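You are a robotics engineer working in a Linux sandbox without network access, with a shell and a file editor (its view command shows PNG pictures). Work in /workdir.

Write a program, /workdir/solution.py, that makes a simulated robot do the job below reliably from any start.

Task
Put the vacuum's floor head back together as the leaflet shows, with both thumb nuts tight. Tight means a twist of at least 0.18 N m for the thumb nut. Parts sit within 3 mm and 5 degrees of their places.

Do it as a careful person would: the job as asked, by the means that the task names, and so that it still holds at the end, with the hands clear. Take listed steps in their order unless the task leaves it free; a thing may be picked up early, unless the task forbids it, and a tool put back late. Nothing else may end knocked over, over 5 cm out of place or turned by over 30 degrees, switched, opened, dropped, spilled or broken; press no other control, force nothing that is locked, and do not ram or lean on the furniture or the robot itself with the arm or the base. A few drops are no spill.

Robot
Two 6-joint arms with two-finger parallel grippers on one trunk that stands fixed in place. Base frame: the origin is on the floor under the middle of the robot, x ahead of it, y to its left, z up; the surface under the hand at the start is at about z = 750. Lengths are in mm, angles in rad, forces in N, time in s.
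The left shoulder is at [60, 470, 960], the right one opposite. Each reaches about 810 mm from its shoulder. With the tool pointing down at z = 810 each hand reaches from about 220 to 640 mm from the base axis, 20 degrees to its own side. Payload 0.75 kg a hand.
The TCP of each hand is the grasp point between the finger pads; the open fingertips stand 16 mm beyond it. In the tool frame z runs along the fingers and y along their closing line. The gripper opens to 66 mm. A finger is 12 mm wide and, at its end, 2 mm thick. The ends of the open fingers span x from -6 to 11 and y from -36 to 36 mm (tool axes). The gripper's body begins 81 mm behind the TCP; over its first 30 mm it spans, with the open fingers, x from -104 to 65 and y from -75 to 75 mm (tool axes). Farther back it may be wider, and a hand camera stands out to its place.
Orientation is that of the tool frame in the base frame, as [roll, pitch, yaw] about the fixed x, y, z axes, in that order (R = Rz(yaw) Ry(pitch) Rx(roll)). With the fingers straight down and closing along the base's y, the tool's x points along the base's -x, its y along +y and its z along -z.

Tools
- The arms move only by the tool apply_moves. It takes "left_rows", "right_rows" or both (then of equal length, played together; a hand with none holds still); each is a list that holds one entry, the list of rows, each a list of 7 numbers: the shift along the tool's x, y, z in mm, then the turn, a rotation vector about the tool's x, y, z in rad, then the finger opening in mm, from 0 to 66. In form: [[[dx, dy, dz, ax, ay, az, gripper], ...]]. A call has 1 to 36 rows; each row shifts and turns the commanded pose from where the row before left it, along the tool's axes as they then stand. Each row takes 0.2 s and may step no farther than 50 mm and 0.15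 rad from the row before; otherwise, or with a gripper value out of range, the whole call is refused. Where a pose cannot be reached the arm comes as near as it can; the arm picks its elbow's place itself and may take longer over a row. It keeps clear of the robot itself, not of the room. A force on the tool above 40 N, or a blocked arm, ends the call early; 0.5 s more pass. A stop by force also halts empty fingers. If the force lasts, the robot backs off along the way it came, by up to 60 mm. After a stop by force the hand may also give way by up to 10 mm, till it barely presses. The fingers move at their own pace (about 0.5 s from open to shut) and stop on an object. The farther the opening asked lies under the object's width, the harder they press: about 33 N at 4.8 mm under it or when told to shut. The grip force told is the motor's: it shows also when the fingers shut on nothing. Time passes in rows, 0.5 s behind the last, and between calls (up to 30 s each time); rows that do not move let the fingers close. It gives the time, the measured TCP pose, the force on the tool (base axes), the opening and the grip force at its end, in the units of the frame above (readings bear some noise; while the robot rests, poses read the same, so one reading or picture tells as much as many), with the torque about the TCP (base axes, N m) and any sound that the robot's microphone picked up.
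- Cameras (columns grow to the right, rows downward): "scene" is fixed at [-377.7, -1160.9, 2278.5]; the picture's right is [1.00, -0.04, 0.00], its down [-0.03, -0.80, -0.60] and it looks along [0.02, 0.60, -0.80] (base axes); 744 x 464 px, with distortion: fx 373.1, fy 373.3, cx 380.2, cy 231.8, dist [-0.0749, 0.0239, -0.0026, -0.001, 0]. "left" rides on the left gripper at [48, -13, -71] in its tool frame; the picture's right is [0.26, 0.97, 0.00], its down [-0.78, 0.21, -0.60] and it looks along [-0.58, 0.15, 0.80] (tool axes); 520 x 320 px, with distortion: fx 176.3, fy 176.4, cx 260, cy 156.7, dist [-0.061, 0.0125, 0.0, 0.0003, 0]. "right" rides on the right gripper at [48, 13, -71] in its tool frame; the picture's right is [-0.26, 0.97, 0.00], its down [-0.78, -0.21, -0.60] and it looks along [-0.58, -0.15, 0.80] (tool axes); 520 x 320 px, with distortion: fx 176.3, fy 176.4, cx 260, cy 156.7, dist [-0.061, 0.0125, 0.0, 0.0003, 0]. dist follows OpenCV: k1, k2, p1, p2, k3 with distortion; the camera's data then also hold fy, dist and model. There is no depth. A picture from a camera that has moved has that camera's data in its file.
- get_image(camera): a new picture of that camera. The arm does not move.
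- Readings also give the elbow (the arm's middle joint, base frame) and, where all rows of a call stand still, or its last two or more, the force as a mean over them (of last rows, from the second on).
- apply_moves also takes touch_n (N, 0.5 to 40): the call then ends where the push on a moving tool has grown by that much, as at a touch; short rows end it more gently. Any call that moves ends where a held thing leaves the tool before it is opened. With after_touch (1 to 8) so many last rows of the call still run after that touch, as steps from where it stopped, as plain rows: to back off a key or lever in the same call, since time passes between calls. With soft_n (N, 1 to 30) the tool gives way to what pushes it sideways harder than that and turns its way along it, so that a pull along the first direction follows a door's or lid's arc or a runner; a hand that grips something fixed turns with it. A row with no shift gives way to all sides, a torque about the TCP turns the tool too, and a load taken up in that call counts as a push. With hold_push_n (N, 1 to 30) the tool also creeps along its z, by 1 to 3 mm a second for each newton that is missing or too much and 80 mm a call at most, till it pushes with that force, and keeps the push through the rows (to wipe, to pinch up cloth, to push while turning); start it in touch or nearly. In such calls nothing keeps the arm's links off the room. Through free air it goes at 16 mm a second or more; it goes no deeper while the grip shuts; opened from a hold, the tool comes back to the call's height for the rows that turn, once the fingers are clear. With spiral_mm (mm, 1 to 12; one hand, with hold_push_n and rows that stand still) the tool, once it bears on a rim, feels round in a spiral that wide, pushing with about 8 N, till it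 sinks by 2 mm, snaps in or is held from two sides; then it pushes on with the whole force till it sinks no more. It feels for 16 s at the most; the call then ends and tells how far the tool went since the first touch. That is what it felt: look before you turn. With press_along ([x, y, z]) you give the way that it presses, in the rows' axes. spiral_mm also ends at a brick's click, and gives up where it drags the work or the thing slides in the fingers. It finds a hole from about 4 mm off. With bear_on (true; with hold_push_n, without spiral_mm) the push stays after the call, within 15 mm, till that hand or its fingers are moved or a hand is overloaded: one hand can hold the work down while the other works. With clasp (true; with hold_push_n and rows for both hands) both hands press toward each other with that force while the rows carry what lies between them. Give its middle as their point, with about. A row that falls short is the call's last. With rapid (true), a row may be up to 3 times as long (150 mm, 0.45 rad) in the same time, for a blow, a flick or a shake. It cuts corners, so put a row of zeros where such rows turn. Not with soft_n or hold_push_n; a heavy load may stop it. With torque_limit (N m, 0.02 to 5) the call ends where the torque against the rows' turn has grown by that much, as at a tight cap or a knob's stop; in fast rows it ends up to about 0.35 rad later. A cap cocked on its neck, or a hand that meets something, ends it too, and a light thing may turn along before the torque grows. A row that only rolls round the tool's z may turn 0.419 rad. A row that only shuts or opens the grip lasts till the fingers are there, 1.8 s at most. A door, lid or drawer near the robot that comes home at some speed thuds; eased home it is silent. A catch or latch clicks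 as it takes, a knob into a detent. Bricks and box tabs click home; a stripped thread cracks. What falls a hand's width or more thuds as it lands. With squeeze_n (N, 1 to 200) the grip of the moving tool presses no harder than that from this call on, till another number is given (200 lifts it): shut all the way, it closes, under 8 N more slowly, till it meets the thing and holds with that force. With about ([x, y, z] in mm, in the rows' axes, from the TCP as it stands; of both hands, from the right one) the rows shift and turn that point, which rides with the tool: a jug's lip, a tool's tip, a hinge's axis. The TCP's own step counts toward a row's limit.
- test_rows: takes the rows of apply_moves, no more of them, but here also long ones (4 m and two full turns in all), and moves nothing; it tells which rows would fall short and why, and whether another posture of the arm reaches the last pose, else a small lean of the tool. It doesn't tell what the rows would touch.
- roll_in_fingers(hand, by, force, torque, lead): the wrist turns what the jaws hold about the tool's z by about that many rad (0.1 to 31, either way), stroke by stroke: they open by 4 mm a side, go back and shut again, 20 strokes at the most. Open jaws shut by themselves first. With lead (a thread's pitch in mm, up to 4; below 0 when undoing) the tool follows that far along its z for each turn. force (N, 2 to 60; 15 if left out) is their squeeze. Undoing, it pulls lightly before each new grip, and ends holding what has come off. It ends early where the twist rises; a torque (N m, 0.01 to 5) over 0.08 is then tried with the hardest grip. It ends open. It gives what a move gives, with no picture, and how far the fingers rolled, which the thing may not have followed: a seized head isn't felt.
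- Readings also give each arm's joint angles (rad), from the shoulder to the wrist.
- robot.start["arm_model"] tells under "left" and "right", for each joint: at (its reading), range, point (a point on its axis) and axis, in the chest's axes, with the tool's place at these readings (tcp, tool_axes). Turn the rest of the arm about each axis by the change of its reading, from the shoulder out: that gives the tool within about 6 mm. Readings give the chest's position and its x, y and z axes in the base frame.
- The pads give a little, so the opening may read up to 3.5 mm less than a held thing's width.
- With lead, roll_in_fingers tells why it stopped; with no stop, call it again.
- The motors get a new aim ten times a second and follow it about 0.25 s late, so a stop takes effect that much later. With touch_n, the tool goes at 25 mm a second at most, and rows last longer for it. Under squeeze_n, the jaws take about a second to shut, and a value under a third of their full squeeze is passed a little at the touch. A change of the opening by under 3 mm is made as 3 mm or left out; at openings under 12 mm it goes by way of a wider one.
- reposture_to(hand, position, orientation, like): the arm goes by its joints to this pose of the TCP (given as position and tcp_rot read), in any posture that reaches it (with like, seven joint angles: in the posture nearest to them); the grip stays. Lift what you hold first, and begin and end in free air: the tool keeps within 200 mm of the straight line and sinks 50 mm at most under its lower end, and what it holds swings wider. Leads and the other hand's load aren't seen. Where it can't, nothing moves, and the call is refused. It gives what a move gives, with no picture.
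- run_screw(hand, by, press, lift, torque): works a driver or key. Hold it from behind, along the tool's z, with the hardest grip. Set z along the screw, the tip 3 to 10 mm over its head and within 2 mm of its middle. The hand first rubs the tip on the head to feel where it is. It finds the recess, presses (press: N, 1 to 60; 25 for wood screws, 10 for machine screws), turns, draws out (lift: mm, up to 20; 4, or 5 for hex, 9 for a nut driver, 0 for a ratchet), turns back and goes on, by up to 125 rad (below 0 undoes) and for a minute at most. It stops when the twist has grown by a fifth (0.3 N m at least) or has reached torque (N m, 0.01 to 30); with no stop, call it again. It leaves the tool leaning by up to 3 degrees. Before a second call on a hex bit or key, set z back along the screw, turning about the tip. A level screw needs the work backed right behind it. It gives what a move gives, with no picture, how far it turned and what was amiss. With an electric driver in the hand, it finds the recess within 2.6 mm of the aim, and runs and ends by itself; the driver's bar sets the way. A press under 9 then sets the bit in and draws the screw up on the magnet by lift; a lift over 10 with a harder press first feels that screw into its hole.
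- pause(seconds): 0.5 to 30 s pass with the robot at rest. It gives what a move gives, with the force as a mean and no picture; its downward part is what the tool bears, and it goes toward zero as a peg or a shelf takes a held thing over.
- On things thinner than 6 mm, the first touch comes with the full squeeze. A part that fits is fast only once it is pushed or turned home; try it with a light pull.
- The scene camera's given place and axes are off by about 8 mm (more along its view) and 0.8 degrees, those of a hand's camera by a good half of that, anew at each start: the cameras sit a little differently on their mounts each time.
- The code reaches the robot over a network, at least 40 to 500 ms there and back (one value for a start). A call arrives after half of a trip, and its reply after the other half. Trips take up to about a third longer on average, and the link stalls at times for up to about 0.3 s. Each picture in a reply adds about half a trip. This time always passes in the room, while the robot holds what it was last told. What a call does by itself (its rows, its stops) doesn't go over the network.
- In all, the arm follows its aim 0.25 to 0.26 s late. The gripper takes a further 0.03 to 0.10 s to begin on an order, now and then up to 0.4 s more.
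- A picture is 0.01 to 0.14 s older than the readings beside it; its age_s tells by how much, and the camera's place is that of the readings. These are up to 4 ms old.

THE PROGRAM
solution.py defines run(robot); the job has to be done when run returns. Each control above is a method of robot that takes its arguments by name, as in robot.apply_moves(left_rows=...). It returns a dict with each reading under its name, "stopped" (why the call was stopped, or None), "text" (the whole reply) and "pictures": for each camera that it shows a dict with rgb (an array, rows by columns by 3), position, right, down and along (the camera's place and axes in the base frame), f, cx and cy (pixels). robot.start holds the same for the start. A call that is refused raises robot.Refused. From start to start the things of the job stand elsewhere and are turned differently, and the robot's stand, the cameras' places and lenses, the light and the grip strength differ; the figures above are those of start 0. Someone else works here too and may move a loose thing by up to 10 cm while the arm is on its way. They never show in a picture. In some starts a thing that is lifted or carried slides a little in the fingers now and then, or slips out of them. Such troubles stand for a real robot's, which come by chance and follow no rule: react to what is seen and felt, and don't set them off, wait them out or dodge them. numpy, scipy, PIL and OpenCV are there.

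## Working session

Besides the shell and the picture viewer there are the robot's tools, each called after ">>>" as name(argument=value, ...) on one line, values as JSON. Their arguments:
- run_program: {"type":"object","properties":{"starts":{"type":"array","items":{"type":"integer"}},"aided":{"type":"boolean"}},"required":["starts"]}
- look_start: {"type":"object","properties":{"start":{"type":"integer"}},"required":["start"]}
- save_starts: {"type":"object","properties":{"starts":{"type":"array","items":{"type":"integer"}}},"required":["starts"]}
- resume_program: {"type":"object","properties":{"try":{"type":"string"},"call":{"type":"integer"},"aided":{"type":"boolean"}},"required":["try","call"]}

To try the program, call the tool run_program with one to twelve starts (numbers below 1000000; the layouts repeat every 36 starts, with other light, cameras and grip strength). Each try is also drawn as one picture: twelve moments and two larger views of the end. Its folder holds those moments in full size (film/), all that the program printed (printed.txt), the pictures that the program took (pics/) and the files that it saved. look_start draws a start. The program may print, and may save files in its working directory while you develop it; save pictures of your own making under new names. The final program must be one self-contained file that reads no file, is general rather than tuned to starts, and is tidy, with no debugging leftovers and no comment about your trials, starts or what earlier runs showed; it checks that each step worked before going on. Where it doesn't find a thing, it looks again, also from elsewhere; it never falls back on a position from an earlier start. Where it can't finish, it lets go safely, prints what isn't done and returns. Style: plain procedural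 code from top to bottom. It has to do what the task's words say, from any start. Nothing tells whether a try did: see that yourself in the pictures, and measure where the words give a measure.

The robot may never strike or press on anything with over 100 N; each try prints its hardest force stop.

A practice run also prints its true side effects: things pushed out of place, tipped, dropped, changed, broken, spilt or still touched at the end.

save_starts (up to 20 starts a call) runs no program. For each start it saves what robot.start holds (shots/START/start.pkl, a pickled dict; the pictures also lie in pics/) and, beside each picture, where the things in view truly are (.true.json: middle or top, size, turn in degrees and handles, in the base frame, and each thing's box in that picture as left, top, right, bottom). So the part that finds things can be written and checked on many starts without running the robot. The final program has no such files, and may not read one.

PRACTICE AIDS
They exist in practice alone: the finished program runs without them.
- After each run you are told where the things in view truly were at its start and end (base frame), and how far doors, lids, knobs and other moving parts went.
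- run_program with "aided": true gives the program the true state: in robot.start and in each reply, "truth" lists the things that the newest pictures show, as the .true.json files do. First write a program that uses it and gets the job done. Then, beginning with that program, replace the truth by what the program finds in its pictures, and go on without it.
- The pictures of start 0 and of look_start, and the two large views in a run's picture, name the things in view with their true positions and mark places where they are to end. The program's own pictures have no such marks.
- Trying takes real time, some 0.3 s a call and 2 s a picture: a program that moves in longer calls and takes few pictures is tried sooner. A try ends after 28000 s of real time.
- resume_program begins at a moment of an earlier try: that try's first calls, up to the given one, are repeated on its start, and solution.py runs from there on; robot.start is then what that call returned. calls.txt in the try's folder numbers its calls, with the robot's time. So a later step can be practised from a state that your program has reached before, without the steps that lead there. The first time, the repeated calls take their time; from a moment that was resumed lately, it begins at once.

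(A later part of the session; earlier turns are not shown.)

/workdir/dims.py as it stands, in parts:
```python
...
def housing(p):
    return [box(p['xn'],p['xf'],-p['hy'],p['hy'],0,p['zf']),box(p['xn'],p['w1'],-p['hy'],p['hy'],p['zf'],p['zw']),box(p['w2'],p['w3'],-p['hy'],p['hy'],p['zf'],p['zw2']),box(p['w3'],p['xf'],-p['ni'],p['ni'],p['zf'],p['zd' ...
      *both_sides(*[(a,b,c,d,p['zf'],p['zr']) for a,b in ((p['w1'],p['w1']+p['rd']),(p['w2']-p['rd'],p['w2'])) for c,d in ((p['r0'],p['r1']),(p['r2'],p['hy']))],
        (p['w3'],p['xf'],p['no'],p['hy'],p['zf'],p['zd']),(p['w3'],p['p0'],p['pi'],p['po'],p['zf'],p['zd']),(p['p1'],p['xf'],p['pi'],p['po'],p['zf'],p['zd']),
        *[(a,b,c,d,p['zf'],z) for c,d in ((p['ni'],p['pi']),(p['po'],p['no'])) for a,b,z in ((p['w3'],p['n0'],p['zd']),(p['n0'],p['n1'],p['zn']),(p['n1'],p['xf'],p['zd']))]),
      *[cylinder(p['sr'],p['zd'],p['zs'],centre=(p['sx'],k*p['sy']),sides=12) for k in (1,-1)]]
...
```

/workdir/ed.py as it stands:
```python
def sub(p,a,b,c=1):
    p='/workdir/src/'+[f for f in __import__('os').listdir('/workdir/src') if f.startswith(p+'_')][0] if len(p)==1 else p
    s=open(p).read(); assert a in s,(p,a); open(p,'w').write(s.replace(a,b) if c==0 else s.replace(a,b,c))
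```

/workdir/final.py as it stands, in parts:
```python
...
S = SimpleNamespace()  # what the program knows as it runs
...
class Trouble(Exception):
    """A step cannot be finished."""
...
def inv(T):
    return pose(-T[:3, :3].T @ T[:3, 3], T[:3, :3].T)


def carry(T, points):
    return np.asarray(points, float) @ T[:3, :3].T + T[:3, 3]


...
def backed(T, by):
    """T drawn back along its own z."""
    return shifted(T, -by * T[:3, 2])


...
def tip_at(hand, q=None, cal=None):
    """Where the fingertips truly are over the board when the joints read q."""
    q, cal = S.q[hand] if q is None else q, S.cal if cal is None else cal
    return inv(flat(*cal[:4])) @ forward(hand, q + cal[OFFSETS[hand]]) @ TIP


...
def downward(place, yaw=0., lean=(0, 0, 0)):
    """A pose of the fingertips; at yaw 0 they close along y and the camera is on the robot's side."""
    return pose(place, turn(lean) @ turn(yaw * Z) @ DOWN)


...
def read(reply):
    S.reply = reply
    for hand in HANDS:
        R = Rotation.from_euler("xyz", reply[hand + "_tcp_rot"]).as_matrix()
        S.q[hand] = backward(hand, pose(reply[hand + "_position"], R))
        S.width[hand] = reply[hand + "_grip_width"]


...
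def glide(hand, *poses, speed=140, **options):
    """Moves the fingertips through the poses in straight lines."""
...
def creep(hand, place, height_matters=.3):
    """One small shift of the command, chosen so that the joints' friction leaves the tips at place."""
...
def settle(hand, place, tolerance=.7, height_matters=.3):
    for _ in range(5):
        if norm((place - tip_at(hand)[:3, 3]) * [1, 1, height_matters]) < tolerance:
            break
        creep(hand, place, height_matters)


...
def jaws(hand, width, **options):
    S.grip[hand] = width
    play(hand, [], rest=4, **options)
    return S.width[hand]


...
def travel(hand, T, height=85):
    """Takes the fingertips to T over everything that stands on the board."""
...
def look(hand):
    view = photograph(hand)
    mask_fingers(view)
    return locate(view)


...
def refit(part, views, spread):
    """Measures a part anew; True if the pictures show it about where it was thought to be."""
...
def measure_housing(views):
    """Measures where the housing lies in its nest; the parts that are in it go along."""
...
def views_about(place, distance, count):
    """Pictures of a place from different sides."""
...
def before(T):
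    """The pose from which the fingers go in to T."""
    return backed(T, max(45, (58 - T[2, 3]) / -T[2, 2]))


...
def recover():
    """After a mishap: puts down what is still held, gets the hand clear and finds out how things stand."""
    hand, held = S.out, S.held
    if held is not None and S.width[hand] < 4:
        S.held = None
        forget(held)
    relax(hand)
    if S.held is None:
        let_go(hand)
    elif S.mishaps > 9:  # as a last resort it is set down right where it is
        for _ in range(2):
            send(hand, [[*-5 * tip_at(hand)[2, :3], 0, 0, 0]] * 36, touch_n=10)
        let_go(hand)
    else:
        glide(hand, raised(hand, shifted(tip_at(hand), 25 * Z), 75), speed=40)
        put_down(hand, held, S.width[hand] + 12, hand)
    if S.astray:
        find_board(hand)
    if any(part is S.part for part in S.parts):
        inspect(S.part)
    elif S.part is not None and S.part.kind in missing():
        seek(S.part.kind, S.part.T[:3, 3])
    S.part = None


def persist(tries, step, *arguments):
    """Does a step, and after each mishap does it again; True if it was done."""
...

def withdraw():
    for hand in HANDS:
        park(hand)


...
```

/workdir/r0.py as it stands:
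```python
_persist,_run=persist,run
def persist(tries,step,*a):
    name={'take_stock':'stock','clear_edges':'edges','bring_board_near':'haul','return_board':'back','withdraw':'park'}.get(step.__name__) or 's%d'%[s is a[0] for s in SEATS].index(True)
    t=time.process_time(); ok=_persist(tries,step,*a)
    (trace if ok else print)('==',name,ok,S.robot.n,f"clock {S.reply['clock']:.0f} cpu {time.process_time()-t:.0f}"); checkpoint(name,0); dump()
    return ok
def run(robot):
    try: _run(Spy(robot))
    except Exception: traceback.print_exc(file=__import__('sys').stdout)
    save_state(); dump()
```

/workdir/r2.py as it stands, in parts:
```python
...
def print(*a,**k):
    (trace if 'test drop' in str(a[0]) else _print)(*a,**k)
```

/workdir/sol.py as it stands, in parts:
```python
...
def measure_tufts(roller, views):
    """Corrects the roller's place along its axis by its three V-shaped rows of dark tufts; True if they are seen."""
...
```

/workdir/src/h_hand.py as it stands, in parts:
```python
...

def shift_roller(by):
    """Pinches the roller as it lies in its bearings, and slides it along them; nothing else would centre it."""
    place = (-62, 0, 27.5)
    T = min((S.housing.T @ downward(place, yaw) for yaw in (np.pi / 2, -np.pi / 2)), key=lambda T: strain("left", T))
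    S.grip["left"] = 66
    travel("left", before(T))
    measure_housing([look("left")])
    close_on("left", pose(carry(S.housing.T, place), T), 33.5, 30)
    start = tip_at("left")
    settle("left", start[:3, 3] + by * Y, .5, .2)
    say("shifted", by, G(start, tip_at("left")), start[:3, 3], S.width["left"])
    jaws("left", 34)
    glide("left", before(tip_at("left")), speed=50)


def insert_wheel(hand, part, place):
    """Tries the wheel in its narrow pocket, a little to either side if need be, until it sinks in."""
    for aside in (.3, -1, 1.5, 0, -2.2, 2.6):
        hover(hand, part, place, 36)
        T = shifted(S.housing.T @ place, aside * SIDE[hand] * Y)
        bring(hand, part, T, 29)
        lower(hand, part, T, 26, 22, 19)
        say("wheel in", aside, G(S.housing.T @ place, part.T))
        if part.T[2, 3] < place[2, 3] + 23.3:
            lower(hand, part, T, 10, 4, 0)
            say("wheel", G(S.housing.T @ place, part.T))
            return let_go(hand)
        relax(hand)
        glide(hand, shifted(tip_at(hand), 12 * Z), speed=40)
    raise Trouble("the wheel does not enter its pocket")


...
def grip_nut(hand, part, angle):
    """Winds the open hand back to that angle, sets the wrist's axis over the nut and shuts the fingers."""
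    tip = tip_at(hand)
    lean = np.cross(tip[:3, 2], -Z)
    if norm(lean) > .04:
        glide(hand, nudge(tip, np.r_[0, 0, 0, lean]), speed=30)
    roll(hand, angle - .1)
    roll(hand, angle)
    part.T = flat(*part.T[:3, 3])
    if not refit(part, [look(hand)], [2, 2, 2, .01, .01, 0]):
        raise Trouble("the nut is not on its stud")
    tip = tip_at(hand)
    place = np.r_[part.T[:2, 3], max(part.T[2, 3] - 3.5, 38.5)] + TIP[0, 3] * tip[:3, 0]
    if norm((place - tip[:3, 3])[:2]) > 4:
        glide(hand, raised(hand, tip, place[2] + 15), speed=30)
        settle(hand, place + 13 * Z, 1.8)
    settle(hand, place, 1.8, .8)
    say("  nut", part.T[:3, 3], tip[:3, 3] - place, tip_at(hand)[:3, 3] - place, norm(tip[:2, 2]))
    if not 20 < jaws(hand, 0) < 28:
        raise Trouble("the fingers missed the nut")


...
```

```bash
cd /workdir; python - <<'E'
from ed import sub
f='src/h_hand.py'; s=open(f).read()
a,b=s.index('def shift_roller'),s.index('def insert_wheel')
s=s[:a]+'''def shift_roller(by):
    """Slides the roller along its bearings with the shut fingertips on its back; nothing else would centre it."""
    hand, place = S.out, (-62, 0, 40)
    S.grip[hand] = 66
    travel(hand, before(S.housing.T @ downward(place)))
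    measure_housing([look(hand)])
    S.grip[hand], T = 0, S.housing.T @ downward(place)
    glide(hand, backed(T, 10), speed=30)
    settle(hand, backed(T, 4)[:3, 3], 1, .7)
    creep(hand, backed(T, -3)[:3, 3], 1)
    start = tip_at(hand)
    say("pressed", start[:3, 3] - T[:3, 3], np.round(S.reply[hand + "_ft_force"]))
    settle(hand, start[:3, 3] + by * Y, .5, .2)
    say("shifted", by, G(start, tip_at(hand)), np.round(S.reply[hand + "_ft_force"]))
    creep(hand, backed(tip_at(hand), 6)[:3, 3])
    say("lifted", G(start, tip_at(hand)))
    glide(hand, before(tip_at(hand)), speed=50)


'''+s[b:]
open(f,'w').write(s)
sub('h','''    if not 20 < jaws(hand, 0) < 28:''','''    jaws(hand, 0, squeeze_n=5)  # fingers that snap shut would jolt the housing, and the roller along its bearings
    if not 20 < jaws(hand, 0, squeeze_n=200) < 28:''')
sub('j','''def withdraw():''','''def centre_roller():
    """Sees through the plate's windows that the roller still lies midway between the nuts, or slides it there."""
    roller, *nuts = [part for kind in ("roller", "nut") for part in S.parts if part.kind == kind]
    for _ in range(5):
        views = views_about(np.array([-40, 0, 37]), 170, 3)
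        measure_housing(views)
        if not (measure_tufts(roller, views) and all(refit(nut, views, [1, 1, 1, .01, .01, 0]) for nut in nuts)):
            raise Trouble("the roller and the nuts are not seen")
        off = carry(inv(S.housing.T), [part.T[:3, 3] for part in (roller, *nuts)])[:, 1] @ [1, -.5, -.5]
        say("centre", off)
        if abs(off) < 1.7:
            return
        shift_roller(-off)
    raise Trouble("the roller does not get into the middle")


def withdraw():''')
sub('j','''    S.part = None
    if S.home is not None''','''    S.part = None
    if ready and not persist(3, centre_roller):
        undone.append("centring the roller")
    if S.home is not None''')
s=open('r0.py').read().replace("'withdraw':'park'","'withdraw':'park','centre_roller':'centre'"); open('r0.py','w').write(s)
E
cat > r3.py <<'E'
# experiment: jolts by the jaws, and dragging the roller
_centre=centre_roller
def offset():
    roller, *nuts = [part for kind in ("roller", "nut") for part in S.parts if part.kind == kind]
    views = views_about(np.array([-40, 0, 37]), 170, 2); measure_housing(views)
    measure_tufts(roller, views); [refit(nut, views, [1, 1, 1, .01, .01, 0]) for nut in nuts]
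    return carry(inv(S.housing.T), [part.T[:3, 3] for part in (roller, *nuts)])[:, 1] @ [1, -.5, -.5], np.mean([n.T[1,3] for n in nuts])
def centre_roller():
    hand='right'; nut=min((p for p in S.parts if p.kind=='nut'),key=lambda p:p.T[1,3]); o,h=offset()
    for method in ('snap','soft'):
        out=[]
        for aside in (3,-3,3,-3):
            S.grip[hand]=37; T=downward(nut.T[:3,3]+[-3.5,aside,-1.5]); travel(hand,backed(T,14)); look(hand); settle(hand,T[:3,3]+12*Z,1); settle(hand,T[:3,3],1.2,.8)
            if method=='soft': jaws(hand,0,squeeze_n=5)
            jaws(hand,0,squeeze_n=200); jaws(hand,37); glide(hand,before(tip_at(hand)),speed=50)
            o2,h2=offset(); out.append(f'housing {h2-h:.1f} roller {o2-o:.1f}'); o,h=o2,h2
        print(method,' | '.join(out))
    out=[]
    for goal in (3,0,-2,0,3):
        shift_roller(goal-o); o2,h=offset(); out.append(f'asked {goal-o:.1f} got {o2-o:.1f}'); o=o2
    print('drag',' | '.join(out))
    _centre()
E
./mk r0.py r3.py; python mkfinal.py final.py
```

```text
1950 lines
```

>>> run_program(starts=[175,179,171,148], aided=true)

```text
start 175: the program ran to its end; ended at 1938 s after 898 calls; force stops 0; side effects: none; picture: runs/063_start175/film.png
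truly, at the start (base frame, mm): bearing block middle [317.0, -1.0, 777.0], turned 38.0 degrees; small wheel middle [309.0, -110.0, 779.0], turned -30.0 degrees; bearing block middle [590.0, 215.0, 777.0], turned -92.0 degrees; small wheel middle [630.0, -266.0, 779.0], turned -88.0 degrees; brush roller middle [503.0, 245.0, 775.0], turned -4.0 degrees; sole plate middle [530.0, -245.0, 774.0], turned -90.0 degrees; thumb nut middle [299.0, -259.0, 765.0], turned 74.0 degrees; thumb nut middle [345.0, -320.0, 765.0], turned 32.0 degrees; floor head housing middle [483.0, 50.0, 781.0], turned -90.0 degrees; vacuum repair board middle [485.0, 50.0, 764.0], turned -90.0 degrees
truly, at the end (base frame, mm): bearing block middle [411.0, -57.0, 781.0], turned -92.0 degrees; small wheel middle [479.0, 153.0, 785.0], turned 88.0 degrees; bearing block middle [420.0, 175.0, 781.0], turned 88.0 degrees; small wheel middle [472.0, -42.0, 785.0], turned -92.0 degrees; brush roller middle [416.0, 60.0, 783.0], turned -92.0 degrees; sole plate middle [447.0, 59.0, 796.0], turned -92.0 degrees; thumb nut middle [477.0, 108.0, 798.0], turned 111.0 degrees; thumb nut middle [474.0, 5.0, 798.0], turned 69.0 degrees; floor head housing middle [476.0, 56.0, 781.0], turned -92.0 degrees; vacuum repair board middle [476.0, 56.0, 764.0], turned -92.0 degrees
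[674] snap housing 0.8 roller 0.5 | housing -1.7 roller 1.1 | housing 2.0 roller -1.3 | housing -1.9 roller 0.9
[737] soft housing 1.8 roller 0.1 | housing -1.8 roller 0.1 | housing 1.8 roller -0.1 | housing -1.3 roller 0.1
[817] drag asked 3.1 got 1.6 | asked -1.5 got -2.0 | asked -1.5 got -1.7 | asked 2.3 got 2.8 | asked 2.4 got 3.3
[898] The floor head is together and both nuts are tight.

start 179: the program ran to its end; ended at 1895 s after 844 calls; force stops 0; side effects: none; picture: runs/063_start179/film.png
truly, at the start (base frame, mm): bearing block middle [321.0, 33.0, 777.0], turned 1.0 degrees; small wheel middle [306.0, -425.0, 779.0], turned -86.0 degrees; bearing block middle [337.0, 281.0, 777.0], turned 29.0 degrees; small wheel middle [617.0, -166.0, 779.0], turned -165.0 degrees; brush roller middle [578.0, 224.0, 775.0], turned -86.0 degrees; sole plate middle [530.0, -345.0, 774.0], turned -90.0 degrees; thumb nut middle [289.0, -259.0, 761.0], turned 107.0 degrees; thumb nut middle [621.0, -285.0, 765.0], turned 136.0 degrees; floor head housing middle [484.0, -50.0, 781.0], turned -90.0 degrees; vacuum repair board middle [485.0, -50.0, 764.0], turned -90.0 degrees
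truly, at the end (base frame, mm): bearing block middle [421.0, -161.0, 781.0], turned -90.0 degrees; small wheel middle [481.0, -144.0, 785.0], turned -91.0 degrees; bearing block middle [422.0, 71.0, 781.0], turned 90.0 degrees; small wheel middle [482.0, 53.0, 785.0], turned -91.0 degrees; brush roller middle [422.0, -45.0, 783.0], turned -90.0 degrees; sole plate middle [453.0, -46.0, 796.0], turned -91.0 degrees; thumb nut middle [482.0, 7.0, 798.0], turned 155.0 degrees; thumb nut middle [481.0, -97.0, 798.0], turned 155.0 degrees; floor head housing middle [482.0, -45.0, 781.0], turned -90.0 degrees; vacuum repair board middle [483.0, -45.0, 764.0], turned -90.0 degrees
[640] snap housing 0.7 roller 0.1 | housing -1.0 roller 1.1 | housing 1.6 roller -1.0 | housing -1.9 roller 1.0
[696] soft housing 1.1 roller -0.1 | housing -1.1 roller 0.1 | housing 1.1 roller 0.0 | housing -1.2 roller 0.2
[782] drag asked 3.5 got 3.5 | asked -3.1 got -2.6 | asked -2.4 got 0.4 | asked -0.8 got 0.5 | asked 1.6 got 2.5
[844] The floor head is together and both nuts are tight.

start 171: the program ran to its end; ended at 1593 s after 814 calls; force stops 0; side effects: none; picture: runs/063_start171/film.png
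truly, at the start (base frame, mm): bearing block middle [300.0, 134.0, 777.0], turned 63.0 degrees; small wheel middle [336.0, 40.0, 779.0], turned 72.0 degrees; bearing block middle [351.0, 137.0, 777.0], turned -162.0 degrees; small wheel middle [350.0, -318.0, 779.0], turned -44.0 degrees; brush roller middle [414.0, 299.0, 775.0], turned 24.0 degrees; sole plate middle [530.0, -295.0, 774.0], turned -90.0 degrees; thumb nut middle [340.0, -377.0, 765.0], turned -57.0 degrees; thumb nut middle [354.0, -165.0, 765.0], turned 179.0 degrees; floor head housing middle [484.0, 0.0, 781.0], turned -90.0 degrees; vacuum repair board middle [485.0, 0.0, 764.0], turned -90.0 degrees
truly, at the end (base frame, mm): bearing block middle [410.0, -117.0, 781.0], turned -91.0 degrees; small wheel middle [475.0, 96.0, 785.0], turned 89.0 degrees; bearing block middle [415.0, 115.0, 781.0], turned -91.0 degrees; small wheel middle [470.0, -100.0, 785.0], turned -91.0 degrees; brush roller middle [413.0, -2.0, 783.0], turned -91.0 degrees; sole plate middle [444.0, -1.0, 796.0], turned -91.0 degrees; thumb nut middle [471.0, -54.0, 798.0], turned -13.0 degrees; thumb nut middle [473.0, 50.0, 798.0], turned 134.0 degrees
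[630] snap housing -0.5 roller 0.2 | housing -0.6 roller 0.5 | housing 1.2 roller -1.0 | housing -1.6 roller 1.2
[687] soft housing 1.2 roller -0.2 | housing -1.3 roller -0.1 | housing 0.7 roller 0.0 | housing -0.7 roller -0.3
[770] drag asked 3.9 got 4.3 | asked -3.4 got -3.0 | asked -2.4 got -7.1 | asked 6.8 got 7.3 | asked 2.4 got 4.7
[814] The floor head is together and both nuts are tight.

start 148: the program ran to its end; ended at 1983 s after 921 calls; force stops 0; side effects: none; picture: runs/063_start148/film.png
truly, at the start (base frame, mm): bearing block middle [346.0, 14.0, 777.0], turned 178.0 degrees; small wheel middle [369.0, -382.0, 779.0], turned 124.0 degrees; bearing block middle [313.0, 188.0, 777.0], turned 29.0 degrees; small wheel middle [347.0, -99.0, 779.0], turned 139.0 degrees; brush roller middle [435.0, 286.0, 775.0], turned -47.0 degrees; sole plate middle [530.0, -245.0, 774.0], turned -90.0 degrees; thumb nut middle [432.0, -207.0, 765.0], turned -180.0 degrees; thumb nut middle [379.0, -309.0, 765.0], turned -61.0 degrees; floor head housing middle [484.0, 50.0, 781.0], turned -90.0 degrees; vacuum repair board middle [485.0, 50.0, 764.0], turned -90.0 degrees
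truly, at the end (base frame, mm): bearing block middle [419.0, -57.0, 781.0], turned 89.0 degrees; small wheel middle [479.0, -40.0, 785.0], turned 90.0 degrees; bearing block middle [424.0, 175.0, 781.0], turned 89.0 degrees; small wheel middle [483.0, 155.0, 785.0], turned -92.0 degrees; brush roller middle [422.0, 58.0, 783.0], turned -91.0 degrees; sole plate middle [452.0, 58.0, 796.0], turned -91.0 degrees; thumb nut middle [482.0, 110.0, 798.0], turned 171.0 degrees; thumb nut middle [480.0, 6.0, 798.0], turned -55.0 degrees; floor head housing middle [481.0, 58.0, 781.0], turned -91.0 degrees; vacuum repair board middle [482.0, 57.0, 764.0], turned -91.0 degrees
[696] snap housing 0.7 roller 0.3 | housing -0.6 roller 0.8 | housing 1.4 roller -0.9 | housing -1.8 roller 1.3
[768] soft housing 1.8 roller -0.0 | housing -0.4 roller 0.0 | housing 0.5 roller -0.0 | housing -1.9 roller -0.1
[856] drag asked 1.1 got -2.8 | asked 0.9 got 3.1 | asked -4.3 got -5.6 | asked 3.3 got 3.5 | asked 2.8 got 4.1
[921] The floor head is together and both nuts are tight.
```

```bash
cd /workdir && ls && ls src && for s in 175 179 171 148; do echo == $s; grep -E "pressed|shifted|lifted|centre|seat roller|twists" runs/063_start$s/trace.txt | cut -c1-260; done
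```

```text
base.py
c008.pkl
c008b.pkl
chk.py
data
dev.py
dims.py
dv.py
e1.py
e2.py
e3.py
e4.py
e5.py
e6.py
ed.py
f1.pkl
f1.py
final.py
grid0.py
lay.py
mdl0.py
mk
mkfinal.py
mkr
mont.py
o1.txt
o2.txt
old
pics
pl.py
plot.py
r0.py
r1.py
r2.py
r3.py
rp.py
runs
shots
sol.py
solution.py
src
start0
sv.py
t10.py
t11.py
t12.py
t13.py
t14.py
t15.py
t16.py
t17.py
t18.py
t19.py
t2.py
t20.py
t21.py
t22.py
t23.py
t24.py
t25.py
t26.py
t27.py
t28.py
t29.py
t3.py
t30.py
t31.py
t32.py
t33.py
t34.py
t35.py
t36.py
t37.py
t38.py
t39.py
t4.py
t40.py
t41.py
t42.py
t43.py
t44.py
t45.py
t46.py
t47.py
t48.py
t49.py
t5.py
t50.py
t51.py
t52.py
t53.py
t6.py
t7.py
t8.py
t9.py
tab.py
tr.py
x1.py
x2.py
x3.py
x4.py
x5.py
x6.py
x7.py
x8.py
x9.py
xl.py
xs.py
a_geom.py
b_move.py
c_cam.py
d_model.py
e_find.py
f_detect.py
g_plan.py
h_hand.py
hook.py
i_board.py
j_run.py
== 175
[210] seat roller [ 81.72 198.41  -8.01   0.  ]
[240] seat roller [-0.43 -0.87  0.43  0.01]
[498]   twists 0.13 (0.00 0.01 0.11 0.18 0.32) 23.2
[608]   twists 0.16 (0.00 0.13 0.26 0.30 0.36) 23.2
[742] pressed [1.39 0.99 1.08] [-3. -4.  6.]
[747] shifted 3.1 [-1.5  3.3  0.3] [-6.  5. -4.] [4. 9. 1.]
[748] lifted [-2.3  1.2  0.5] [-14.  11.  -4.]
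[759] pressed [0.77 1.93 1.07] [1. 1. 5.]
[764] shifted -1.48 [-0.4 -1.3 -0.2] [-6.  3.  3.] [ 6. 10.  3.]
[765] lifted [-0.2 -4.2  3.8] [-18.  11.  -1.]
[776] pressed [0.24 0.91 1.29] [-10. -15.   5.]
[781] shifted -1.46 [ 0.6 -2.   0. ] [-5.  3. -0.] [ 7. 13.  2.]
[782] lifted [-0.8 -3.6  3.5] [-16.  10.   1.]
[792] pressed [1.25 0.45 1.07] [-0.  0.  8.]
[795] shifted 2.28 [0.3 2.4 0. ] [-10.   5.  -6.] [-4. -8.  2.]
[796] lifted [-3.5  1.6  1.9] [-19.  14.  -3.]
[809] pressed [0.25 1.47 0.97] [5. 8. 6.]
[811] shifted 2.44 [0.2 2.4 0.2] [-2.  2. -3.] [ -9. -16.   5.]
[812] lifted [0.7 3.3 5.4] [-7.  5. -2.]
[823] centre 3.9
[830] pressed [0.9  0.58 0.87] [ 6.  6. 10.]
[835] shifted -3.9 [-1.1 -3.5  0.2] [-5.  9.  9.] [ 7. 13.  2.]
[836] lifted [-0.5 -8.1  0.3] [-17.  16.   3.]
[843] centre -4.6
[849] pressed [0.61 0.45 0.97] [4. 6. 9.]
[853] shifted 4.6 [0.1 4.9 0.2] [-10.   4.  -3.] [ -8. -14.   2.]
[854] lifted [-2.   4.6  4.7] [-19.   9.  -3.]
[861] centre 0.57
== centre True 861 clock 1855 cpu 13
== 179
[208] seat roller [158.72 273.45  -8.34   0.01]
[240] seat roller [-0.51 -1.08  0.92  0.01]
[473]   twists 0.08 (0.00 0.24 0.29 0.31 0.37) 23.4
[583]   twists 0.10 (0.00 0.18 0.12 -0.00 0.02 0.15 0.27 0.34) 23.4
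[704] pressed [0.94 0.66 0.66] [ 8. 12.  6.]
[706] shifted 3.5 [0.2 3.5 0.1] [ 0. -0. -2.] [ -9. -16.   5.]
[707] lifted [-1.9  3.6  2.7] [-9.  8. -1.]
[720] pressed [0.89 0.47 0.74] [ -9. -15.   6.]
[725] shifted -3.1 [ 1.1 -3.6  0.3] [-8.  6. -7.] [ 0. -3.  0.]
[726] lifted [-3.  -2.8  1.7] [-13.  10.  -2.]
[737] pressed [1.27 1.39 1.02] [-4. -8.  6.]
[742] shifted -2.42 [ 0.  -2.4  0.1] [-7.  7. -2.] [-3. -4. -0.]
[743] lifted [-1.8 -4.1  0.2] [-15.  12.  -2.]
[754] pressed [0.62 0.67 0.86] [ -8. -12.   4.]
[758] shifted -0.80 [ 0.2 -1.2  0.2] [-3.  3. -0.] [-7. -8.  1.]
[759] lifted [ 0.3 -1.5  4.9] [-9.  8. -0.]
[771] pressed [0.6  1.91 0.85] [-10. -14.   4.]
[776] shifted 1.65 [-1.7  1.9  0.5] [-2.  1. -1.] [-3. -5.  1.]
[777] lifted [-1.9  2.2  6. ] [-6.  3. -0.]
[788] centre 3.8
[795] pressed [0.19 1.02 0.95] [-1.  0.  7.]
[800] shifted -3.8 [ 1.2 -3.9  0.4] [-24.  17.  -1.] [ 9. 13. -2.]
[801] lifted [-0.3 -5.6  0.7] [-32.  21.  -1.]
[808] centre -0.35
== centre True 808 clock 1811 cpu 11
== 171
[184] seat roller [ -5.32 298.1   -6.73   0.01]
[213] seat roller [-0.62 -0.27  1.12  0.01]
[449]   twists 0.10 (0.00 0.22 0.15 0.13 -0.03 0.02 0.24 0.25 0.30 0.38) 23.2
[562]   twists 0.12 (0.00 0.11 0.17 0.32) 23.2
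[692] pressed [0.57 0.19 0.97] [2. 3. 7.]
[697] shifted 3.9 [0.7 3.9 0.2] [-8.  5. -9.] [ -8. -14.   4.]
[698] lifted [-2.7  5.1  3.7] [-15.  11.  -5.]
[709] pressed [0.39 0.76 1.2 ] [ -9. -12.   7.]
[712] shifted -3.4 [ 0.1 -3.1 -0.1] [-7.  5.  1.] [10. 15. -1.]
[713] lifted [-1.5 -5.6  0.6] [-16.   8.   0.]
[727] pressed [0.83 1.89 0.8 ] [6. 9. 8.]
[732] shifted -2.36 [-0.8 -2.7  0.1] [ 6. -2.  6.] [2. 6. 6.]
[733] lifted [-0.7 -5.2  0.3] [-0.  4.  4.]
[744] pressed [0.91 1.37 1.01] [ 7. 11.  7.]
[749] shifted 6.8 [ 1.4  6.8 -0.1] [  8.  -7. -12.] [ 1. -2. 10.]
[750] lifted [-6.4  6.9  0.2] [-12.   6.  -6.]
[762] pressed [1.12 2.66 1.25] [-5. -9.  4.]
[764] shifted 2.44 [-0.2  2.9 -0.2] [ 2. -0. -1.] [-10. -16.   5.]
[765] lifted [0.2 3.  4.4] [-5.  4. -2.]
[776] centre 5.3
[783] pressed [0.78 0.79 1.04] [-3. -3.  5.]
[788] shifted -5.3 [ 1.6 -5.5  0.1] [5. 4. 5.] [ 7. 11.  7.]
[789] lifted [ 3.8 -8.4  5. ] [-8. 10. -0.]
[796] centre -1.57
== centre True 796 clock 1559 cpu 11
== 148
[187] seat roller [ 12.96 235.78  -7.82   0.  ]
[216] seat roller [-0.23  0.38 -0.24  0.01]
[509]   twists 0.10 (0.00 0.33) 23.8
[629]   twists 0.14 (0.00 0.12 0.27 0.32) 23.8
[774] pressed [0.8  0.45 1.56] [ -7. -14.   6.]
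[779] shifted 1.06 [-0.6  1.1 -0.1] [ 9. -7. -1.] [ 9. 13.  4.]
[780] lifted [-3.1 -1.5  0.1] [-4.  2.  2.]
[794] pressed [3.82 2.4  2.2 ] [-0. -3.  5.]
[799] shifted 0.87 [ 0.3  0.5 -0.3] [-5.  1. -3.] [ -7. -14.   4.]
[800] lifted [-0.9  0.8  2.1] [-14.   6.  -1.]
[811] pressed [0.86 1.25 1.66] [-0. -2.  8.]
[814] shifted -4.3 [ 0.1 -3.9 -0.2] [-14.  10.   5.] [ 8. 16. -1.]
[815] lifted [ 0.5 -8.5  1.9] [-29.  19.   2.]
[828] pressed [-0.38  0.71  1.68] [ -8. -14.   6.]
[832] shifted 3.3 [-0.1  3.4  0.1] [-8.  7. -3.] [7. 9. 2.]
[833] lifted [-5.6  2.4  0.2] [-21.  16.   2.]
[845] pressed [1.52 1.88 1.88] [ -6. -10.   5.]
[850] shifted 2.76 [-1.1  4.1 -0.4] [-1.  0. 16.] [2. 4. 1.]
[851] lifted [2.6 0.7 4.4] [-10.   8.  12.]
[862] centre 4.4
[868] pressed [0.74 0.4  1.43] [ 2.  2. 10.]
[873] shifted -4.4 [-0.5 -4.7  0.1] [-4.  3.  8.] [-1.  2.  2.]
[874] lifted [ 2.  -5.9  5.6] [-11.   9.   4.]
[881] centre -1.40
== centre True 881 clock 1894 cpu 12
```

```bash
cd /workdir && cat src/h_hand.py
```

```text
# ---------------------------------------------------------------- taking and putting down

# How far a part may be expected to shift and turn about the fingertips.
IN_FINGERS = {"block": [1.5, .5, 1.5, .02, .1, .02], "roller": [.1, .5, 1.5, .02, .1, .02],
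              "wheel": [1.5, .2, 1.5, .005, 0, .005], "plate": [1.5, .5, 1.5, .02, .1, .02],
              "nut": [1.5, .3, 1.5, .005, .02, 0]}


def measure_held(hand, part):
    """Measures how the part sits between the fingers, where it may have slid or turned, and gives the picture."""
    view = look(hand)
    part.T = view.tip @ part.grip
    spread = np.array(IN_FINGERS[part.kind])
    T, share, count = fit(part.kind, part.T, [view], spread, others(part), view.tip)
    if share < SEEN[part.kind] + .05:
        spread += [2.5, 0, 1.5, 0, .2 * (spread[4] > 0), 0]
        slid = fit(part.kind, part.T, [view], spread, others(part), view.tip)
        T, share, count = slid if slid[1] > share + .05 else (T, share, count)
    note("held", part, T, share, count, [view])
    if share > .38 and count > 15:
        part.T = T
        if part.kind == "roller":
            measure_tufts(part, [view])
        part.grip = grip_of(part, view.tip)
    return view


def close_on(hand, T, opening, width):
    """Goes in to the pose T and shuts the fingers on something of that width."""
    S.grip[hand] = opening
    glide(hand, before(T), backed(T, 22), speed=60)
    for back in (14, 7):
        creep(hand, backed(T, back)[:3, 3])
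    settle(hand, T[:3, 3], 1, .7)
    if not -5 < jaws(hand, 0) - width < 3:
        raise Trouble(f"the fingers shut to {S.width[hand]:.0f} mm instead of {width} mm")


def lift(hand, part):
    """Lifts a held part; one from the board's edge is first brought in over the mat, if there is room."""
    inward = np.r_[np.clip(part.T[:2, 3], 30 - MAT, MAT - 30) - part.T[:2, 3], 0]
    up = shifted(tip_at(hand), 18 * Z)
    over = shifted(up, inward)
    if (norm(inward) > 25 and reaches(hand, over) and finger_room(over, S.width[hand], part) > 5
            and clearance(carry(over @ part.grip, SHAPES[part.kind].points), part).min() > 5):
        glide(hand, up, over, raised(hand, over, 75), speed=50)
    else:
        glide(hand, raised(hand, shifted(up, 7 * Z), 0), raised(hand, up, 75), speed=80)


def take(part, seat):
    """Picks a part up, and gives the grasp."""
    for _ in range(3):
        grasp, guess = plan(part, seat), part.T
        S.grip[grasp.hand] = 66
        travel(grasp.hand, before(grasp.T))
        if not refit(part, [look(grasp.hand)], [3, 3, .7, .01, .01, .1]):
            raise Trouble(f"the {part.kind} is not where it was")
        grasp.T, error = part.T @ inv(guess) @ grasp.T, gap(guess, part.T)
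        if (norm(error[:3]) < 6 and norm(error[3:]) < .2 and reaches(grasp.hand, grasp.T)
                and finger_room(grasp.T, grasp.opening, part) > 1):
            break
    else:
        raise Trouble(f"no grip on the {part.kind} was settled")
    hand = grasp.hand
    close_on(hand, grasp.T, grasp.opening, grasp.width)
    say("took", part.kind, hand, grasp.direct, G(tip_at(hand), grasp.T), "width", S.width[hand])
    part.grip = grip_of(part, tip_at(hand))
    part.grip[1, 3] *= part.kind == "plate"
    S.held = part
    lift(hand, part)
    measure_held(hand, part)
    return grasp


def bring(hand, part, T, height):
    """Moves a held part to that height over the pose T, setting it straight first if need be."""
    tip = shifted(T, height * Z) @ inv(part.grip)
    if norm(gap(tip_at(hand), tip)[3:]) > .015:
        glide(hand, shifted(tip, 4 * Z), speed=40)
    settle(hand, tip[:3, 3])


def lower(hand, part, T, *heights):
    for height in heights:
        creep(hand, (shifted(T, height * Z) @ inv(part.grip))[:3, 3])
    part.T = tip_at(hand) @ part.grip


def let_go(hand, spare=8):
    """Opens the fingers a little and draws them back."""
    relax(hand)
    S.held = None
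    jaws(hand, min(66, S.width[hand] + 2 + spare))
    glide(hand, raised(hand, before(tip_at(hand)), 0), speed=50)


def put_down(hand, part, opening, taker):
    found = free_place(hand, part, part.grip, opening, taker)
    if found is None:
        raise Trouble(f"there is no free place for the {part.kind}")
    T = found[1]
    travel(hand, shifted(T, 30 * Z) @ inv(part.grip))
    measure_held(hand, part)
    bring(hand, part, T, 10)
    lower(hand, part, T, 4, -1)
    let_go(hand)
    part.T = T


# ---------------------------------------------------------------- the steps of the leaflet

def hover(hand, part, place, height):
    """Holds the part over a pose in the housing and measures both."""
    travel(hand, shifted(S.housing.T @ place, height * Z) @ inv(part.grip))
    measure_housing([measure_held(hand, part)])


def insert_block(hand, part, place):
    """Dips one lower corner of the block into the slot, draws it into the slot's corner and stands it up."""
    side = SIDE[hand]
    corner, vertex = np.array([-38, 109.9 * side, 40]), np.array([23.5, -6 * side, -18])

    def at(x, y, z, tilt=1., rock=1., yaw=.025):
        R = turn(-yaw * side * Z) @ turn(.18 * tilt * side * X) @ turn(.09 * rock * Y)
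        return pose(corner + [x, -y * side, z] - R @ vertex, R @ place[:3, :3])

    def tip(*where):
        return S.housing.T @ at(*where) @ inv(part.grip)

    for _ in range(3):
        hover(hand, part, at(-2, -3.5, 0), 10)
        bring(hand, part, S.housing.T @ at(-2, -3.5, 0), 3)
        creep(hand, tip(-2, -3.5, -2.5)[:3, 3])
        glide(hand, tip(1, 2, -4), tip(1.5, 2, -6, .8, 0), tip(1.5, 2, -7, .6, 0, -.03), tip(1.5, 2, -7.5, .3, 0, .03),
              tip(1, 1.5, -8, 0, 0, -.025), tip(1, 1, -9, 0, 0, 0), speed=15, free=False)
        measure_held(hand, part)
        say("block z", part.T[2, 3])
        if part.T[2, 3] < 52:
            glide(hand, tip(-.5, -.5, -38, 0, 0, 0), speed=40, free=False)
            return let_go(hand)
        relax(hand)
        glide(hand, shifted(tip_at(hand), 15 * Z), speed=40)
    raise Trouble("the block does not enter its slot")


def insert_roller(hand, part, place):
    """Lowers the roller into its notches as far as the fingers have room between the walls."""
    hover(hand, part, place, 38)
    T = S.housing.T @ place
    bring(hand, part, T, 28)
    lower(hand, part, T, 20, 14, 9)
    settle(hand, (shifted(T, 9 * Z) @ inv(part.grip))[:3, 3], .6, .1)
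    say("roller", G(T, tip_at(hand) @ part.grip))
    let_go(hand, 2)


def shift_roller(by):
    """Slides the roller along its bearings with the shut fingertips on its back; nothing else would centre it."""
    hand, place = S.out, (-62, 0, 40)
    S.grip[hand] = 66
    travel(hand, before(S.housing.T @ downward(place)))
    measure_housing([look(hand)])
    S.grip[hand], T = 0, S.housing.T @ downward(place)
    glide(hand, backed(T, 10), speed=30)
    settle(hand, backed(T, 4)[:3, 3], 1, .7)
    creep(hand, backed(T, -3)[:3, 3], 1)
    start = tip_at(hand)
    say("pressed", start[:3, 3] - T[:3, 3], np.round(S.reply[hand + "_ft_force"]))
    settle(hand, start[:3, 3] + by * Y, .5, .2)
    say("shifted", by, G(start, tip_at(hand)), np.round(S.reply[hand + "_ft_force"]))
    creep(hand, backed(tip_at(hand), 6)[:3, 3])
    say("lifted", G(start, tip_at(hand)))
    glide(hand, before(tip_at(hand)), speed=50)


def insert_wheel(hand, part, place):
    """Tries the wheel in its narrow pocket, a little to either side if need be, until it sinks in."""
    for aside in (.3, -1, 1.5, 0, -2.2, 2.6):
        hover(hand, part, place, 36)
        T = shifted(S.housing.T @ place, aside * SIDE[hand] * Y)
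        bring(hand, part, T, 29)
        lower(hand, part, T, 26, 22, 19)
        say("wheel in", aside, G(S.housing.T @ place, part.T))
        if part.T[2, 3] < place[2, 3] + 23.3:
            lower(hand, part, T, 10, 4, 0)
            say("wheel", G(S.housing.T @ place, part.T))
            return let_go(hand)
        relax(hand)
        glide(hand, shifted(tip_at(hand), 12 * Z), speed=40)
    raise Trouble("the wheel does not enter its pocket")


def feel_onto_stud(hand, part, T, mouth, tilt, reach, pull=(0, 0, 0), depth=9):
    """Draws a tilted hole over a stud's top in sweeps until it hooks on, then levels and sinks it.

    T is the part's pose with the hole's mouth on the stud's top. Gives how far it has sunk."""
    top = carry(T, mouth)
    across = -outward(hand, top)
    out = np.cross(across, Z)

    def at(ahead, aside, down, lean=1., yaw=0., pulled=0.):
        R = turn(yaw * Z) @ turn(lean * tilt) @ T[:3, :3]
        place = top + (ahead - .4 * np.clip(down, 0, 4)) * out + aside * across - down * Z + pulled * np.array(pull)
        return pose(place - R @ mouth, R) @ inv(part.grip)

    def sunk():
        return top[2] - carry(tip_at(hand) @ part.grip, mouth)[2]

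    glide(hand, at(-reach - 9, 0, -12), speed=40)
    glide(hand, at(-reach - 3, 0, -4), speed=20)
    for ahead in np.arange(-reach, reach + 1.5, 1.25):
        glide(hand, at(ahead - .6, 1.5 + reach, 3), at(ahead, -1.5 - reach, 3.5), speed=10, free=False)
        say("sweep", np.array([out, across, Z]) @ (carry(tip_at(hand) @ part.grip, mouth) - top))
        if sunk() > 2:
            glide(hand, at(ahead, 0, 6, .7, .02), at(ahead, 0, 8, .5, -.02, .5), at(0, 0, 9, .3, .015, 1),
                  at(0, 0, (9 + depth) / 2, 0, -.015, 1), at(0, 0, depth, 0, 0, .5), speed=10, free=False)
            break
    return sunk()


def insert_plate(hand, part, place):
    T = shifted(S.housing.T @ place, 15 * Z)
    for reach in (2.5, 4, 6):
        travel(hand, shifted(T, 15 * Z) @ inv(part.grip))
        measure_held(hand, part)
        sunk = feel_onto_stud(hand, part, T, np.array([28, 0, -7]), -.14 * Y, reach, -6 * X, 19)
        say("plate", G(T, tip_at(hand) @ part.grip))
        if sunk > 12:
            return let_go(hand)
        relax(hand)
        glide(hand, shifted(tip_at(hand), 20 * Z), speed=30)
    raise Trouble("the plate does not go over the studs")


def twist(hand):
    """The torque with which the hand turns about its own z, as the motors tell it, in N m."""
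    return -forward(hand, S.q[hand])[:3, 2] @ S.reply[hand + "_torque"]


def insert_nut(hand, part, place):
    """Feels the held nut onto its stud, on which it slides down to the thread."""
    across = outward(hand, place[:3, 3])
    for ahead, aside in ((-1.2, 0), (.8, 0), (0, 2), (0, -2), (-3, 0)):
        hover(hand, part, place, 26)
        T = shifted(S.housing.T @ place, ahead * np.cross(Z, across) + aside * across)
        lower(hand, part, T, 20, 15, 10)
        say("nut at", G(S.housing.T @ place, part.T))
        down = -tip_at(hand)[2, :3]
        if not send(hand, [[0] * 6] * 5, hold_push_n=8, spiral_mm=4, press_along=down.tolist()):
            send(hand, [[*down, 0, 0, 0]] * 12, touch_n=.5)  # a stop takes the command back to the arm
        S.aim[hand] = S.q[hand].copy()
        measure_housing([measure_held(hand, part)])
        miss = gap(S.housing.T @ place, part.T)
        say("nut on", G(S.housing.T @ place, part.T))
        if miss[2] < 8.5 and norm(miss[:2]) < 4.5 and part.T[2, 2] > .97:
            return let_go(hand)
        glide(hand, shifted(tip_at(hand), 20 * Z), speed=30)
        if part.grip[2, 2] > -.98:
            raise Trouble("the nut has tipped in the fingers")
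    raise Trouble("the nut does not go onto its stud")


def grip_nut(hand, part, angle):
    """Winds the open hand back to that angle, sets the wrist's axis over the nut and shuts the fingers."""
    tip = tip_at(hand)
    lean = np.cross(tip[:3, 2], -Z)
    if norm(lean) > .04:
        glide(hand, nudge(tip, np.r_[0, 0, 0, lean]), speed=30)
    roll(hand, angle - .1)
    roll(hand, angle)
    part.T = flat(*part.T[:3, 3])
    if not refit(part, [look(hand)], [2, 2, 2, .01, .01, 0]):
        raise Trouble("the nut is not on its stud")
    tip = tip_at(hand)
    place = np.r_[part.T[:2, 3], max(part.T[2, 3] - 3.5, 38.5)] + TIP[0, 3] * tip[:3, 0]
    if norm((place - tip[:3, 3])[:2]) > 4:
        glide(hand, raised(hand, tip, place[2] + 15), speed=30)
        settle(hand, place + 13 * Z, 1.8)
    settle(hand, place, 1.8, .8)
    say("  nut", part.T[:3, 3], tip[:3, 3] - place, tip_at(hand)[:3, 3] - place, norm(tip[:2, 2]))
    jaws(hand, 0, squeeze_n=5)  # fingers that snap shut would jolt the housing, and the roller along its bearings
    if not 20 < jaws(hand, 0, squeeze_n=200) < 28:
        raise Trouble("the fingers missed the nut")


def idle_twist(hand):
    """What the wrist's own friction reads as while it turns freely."""
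    readings = []
    for _ in range(6):
        roll(hand, S.q[hand][5] + .07)
        readings.append(twist(hand))
    return np.mean(sorted(readings)[2:])


def wrench(hand, idle):
    """Turns the gripped nut on in small steps until it is well over 0.18 N m or slips; gives the twists felt."""
    twists = [0.]
    while (S.q[hand][5] < 1 and S.width[hand] > 21.5 and max(twists) < .31
           and sum(felt > .22 for felt in twists) < 4):
        roll(hand, S.q[hand][5] + .07)
        twists.append(twist(hand) - idle)
    say("  twists", idle, twists, S.width[hand])
    return twists


def tighten(hand, part):
    """Runs the nut down its thread in long strokes, then makes it tight."""
    S.grip[hand] = 35
    travel(hand, downward(part.T[:3, 3] + 12 * Z, -SIDE[hand]))
    idle, snug, firm = idle_twist(hand), False, 0
    for _ in range(18):
        grip_nut(hand, part, -1 if snug else -2.6)
        if snug and part.T[2, 3] < 41.5 and tip_at(hand)[2, 3] > 35.5:
            twists = wrench(hand, idle)
            firm += sum(felt > .22 for felt in twists)
            if max(twists) > .29 or firm > 3:
                return let_go(hand)
            snug = max(twists) > .1
        else:
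            snug = roll(hand, 2.6, .18, torque_limit=.15) is not None
        if S.width[hand] < 20:  # the fingers have slid off the nut
            relax(hand)
            glide(hand, shifted(tip_at(hand), 18 * Z), speed=30)
        jaws(hand, 35)
    raise Trouble("the nut does not get tight")
```

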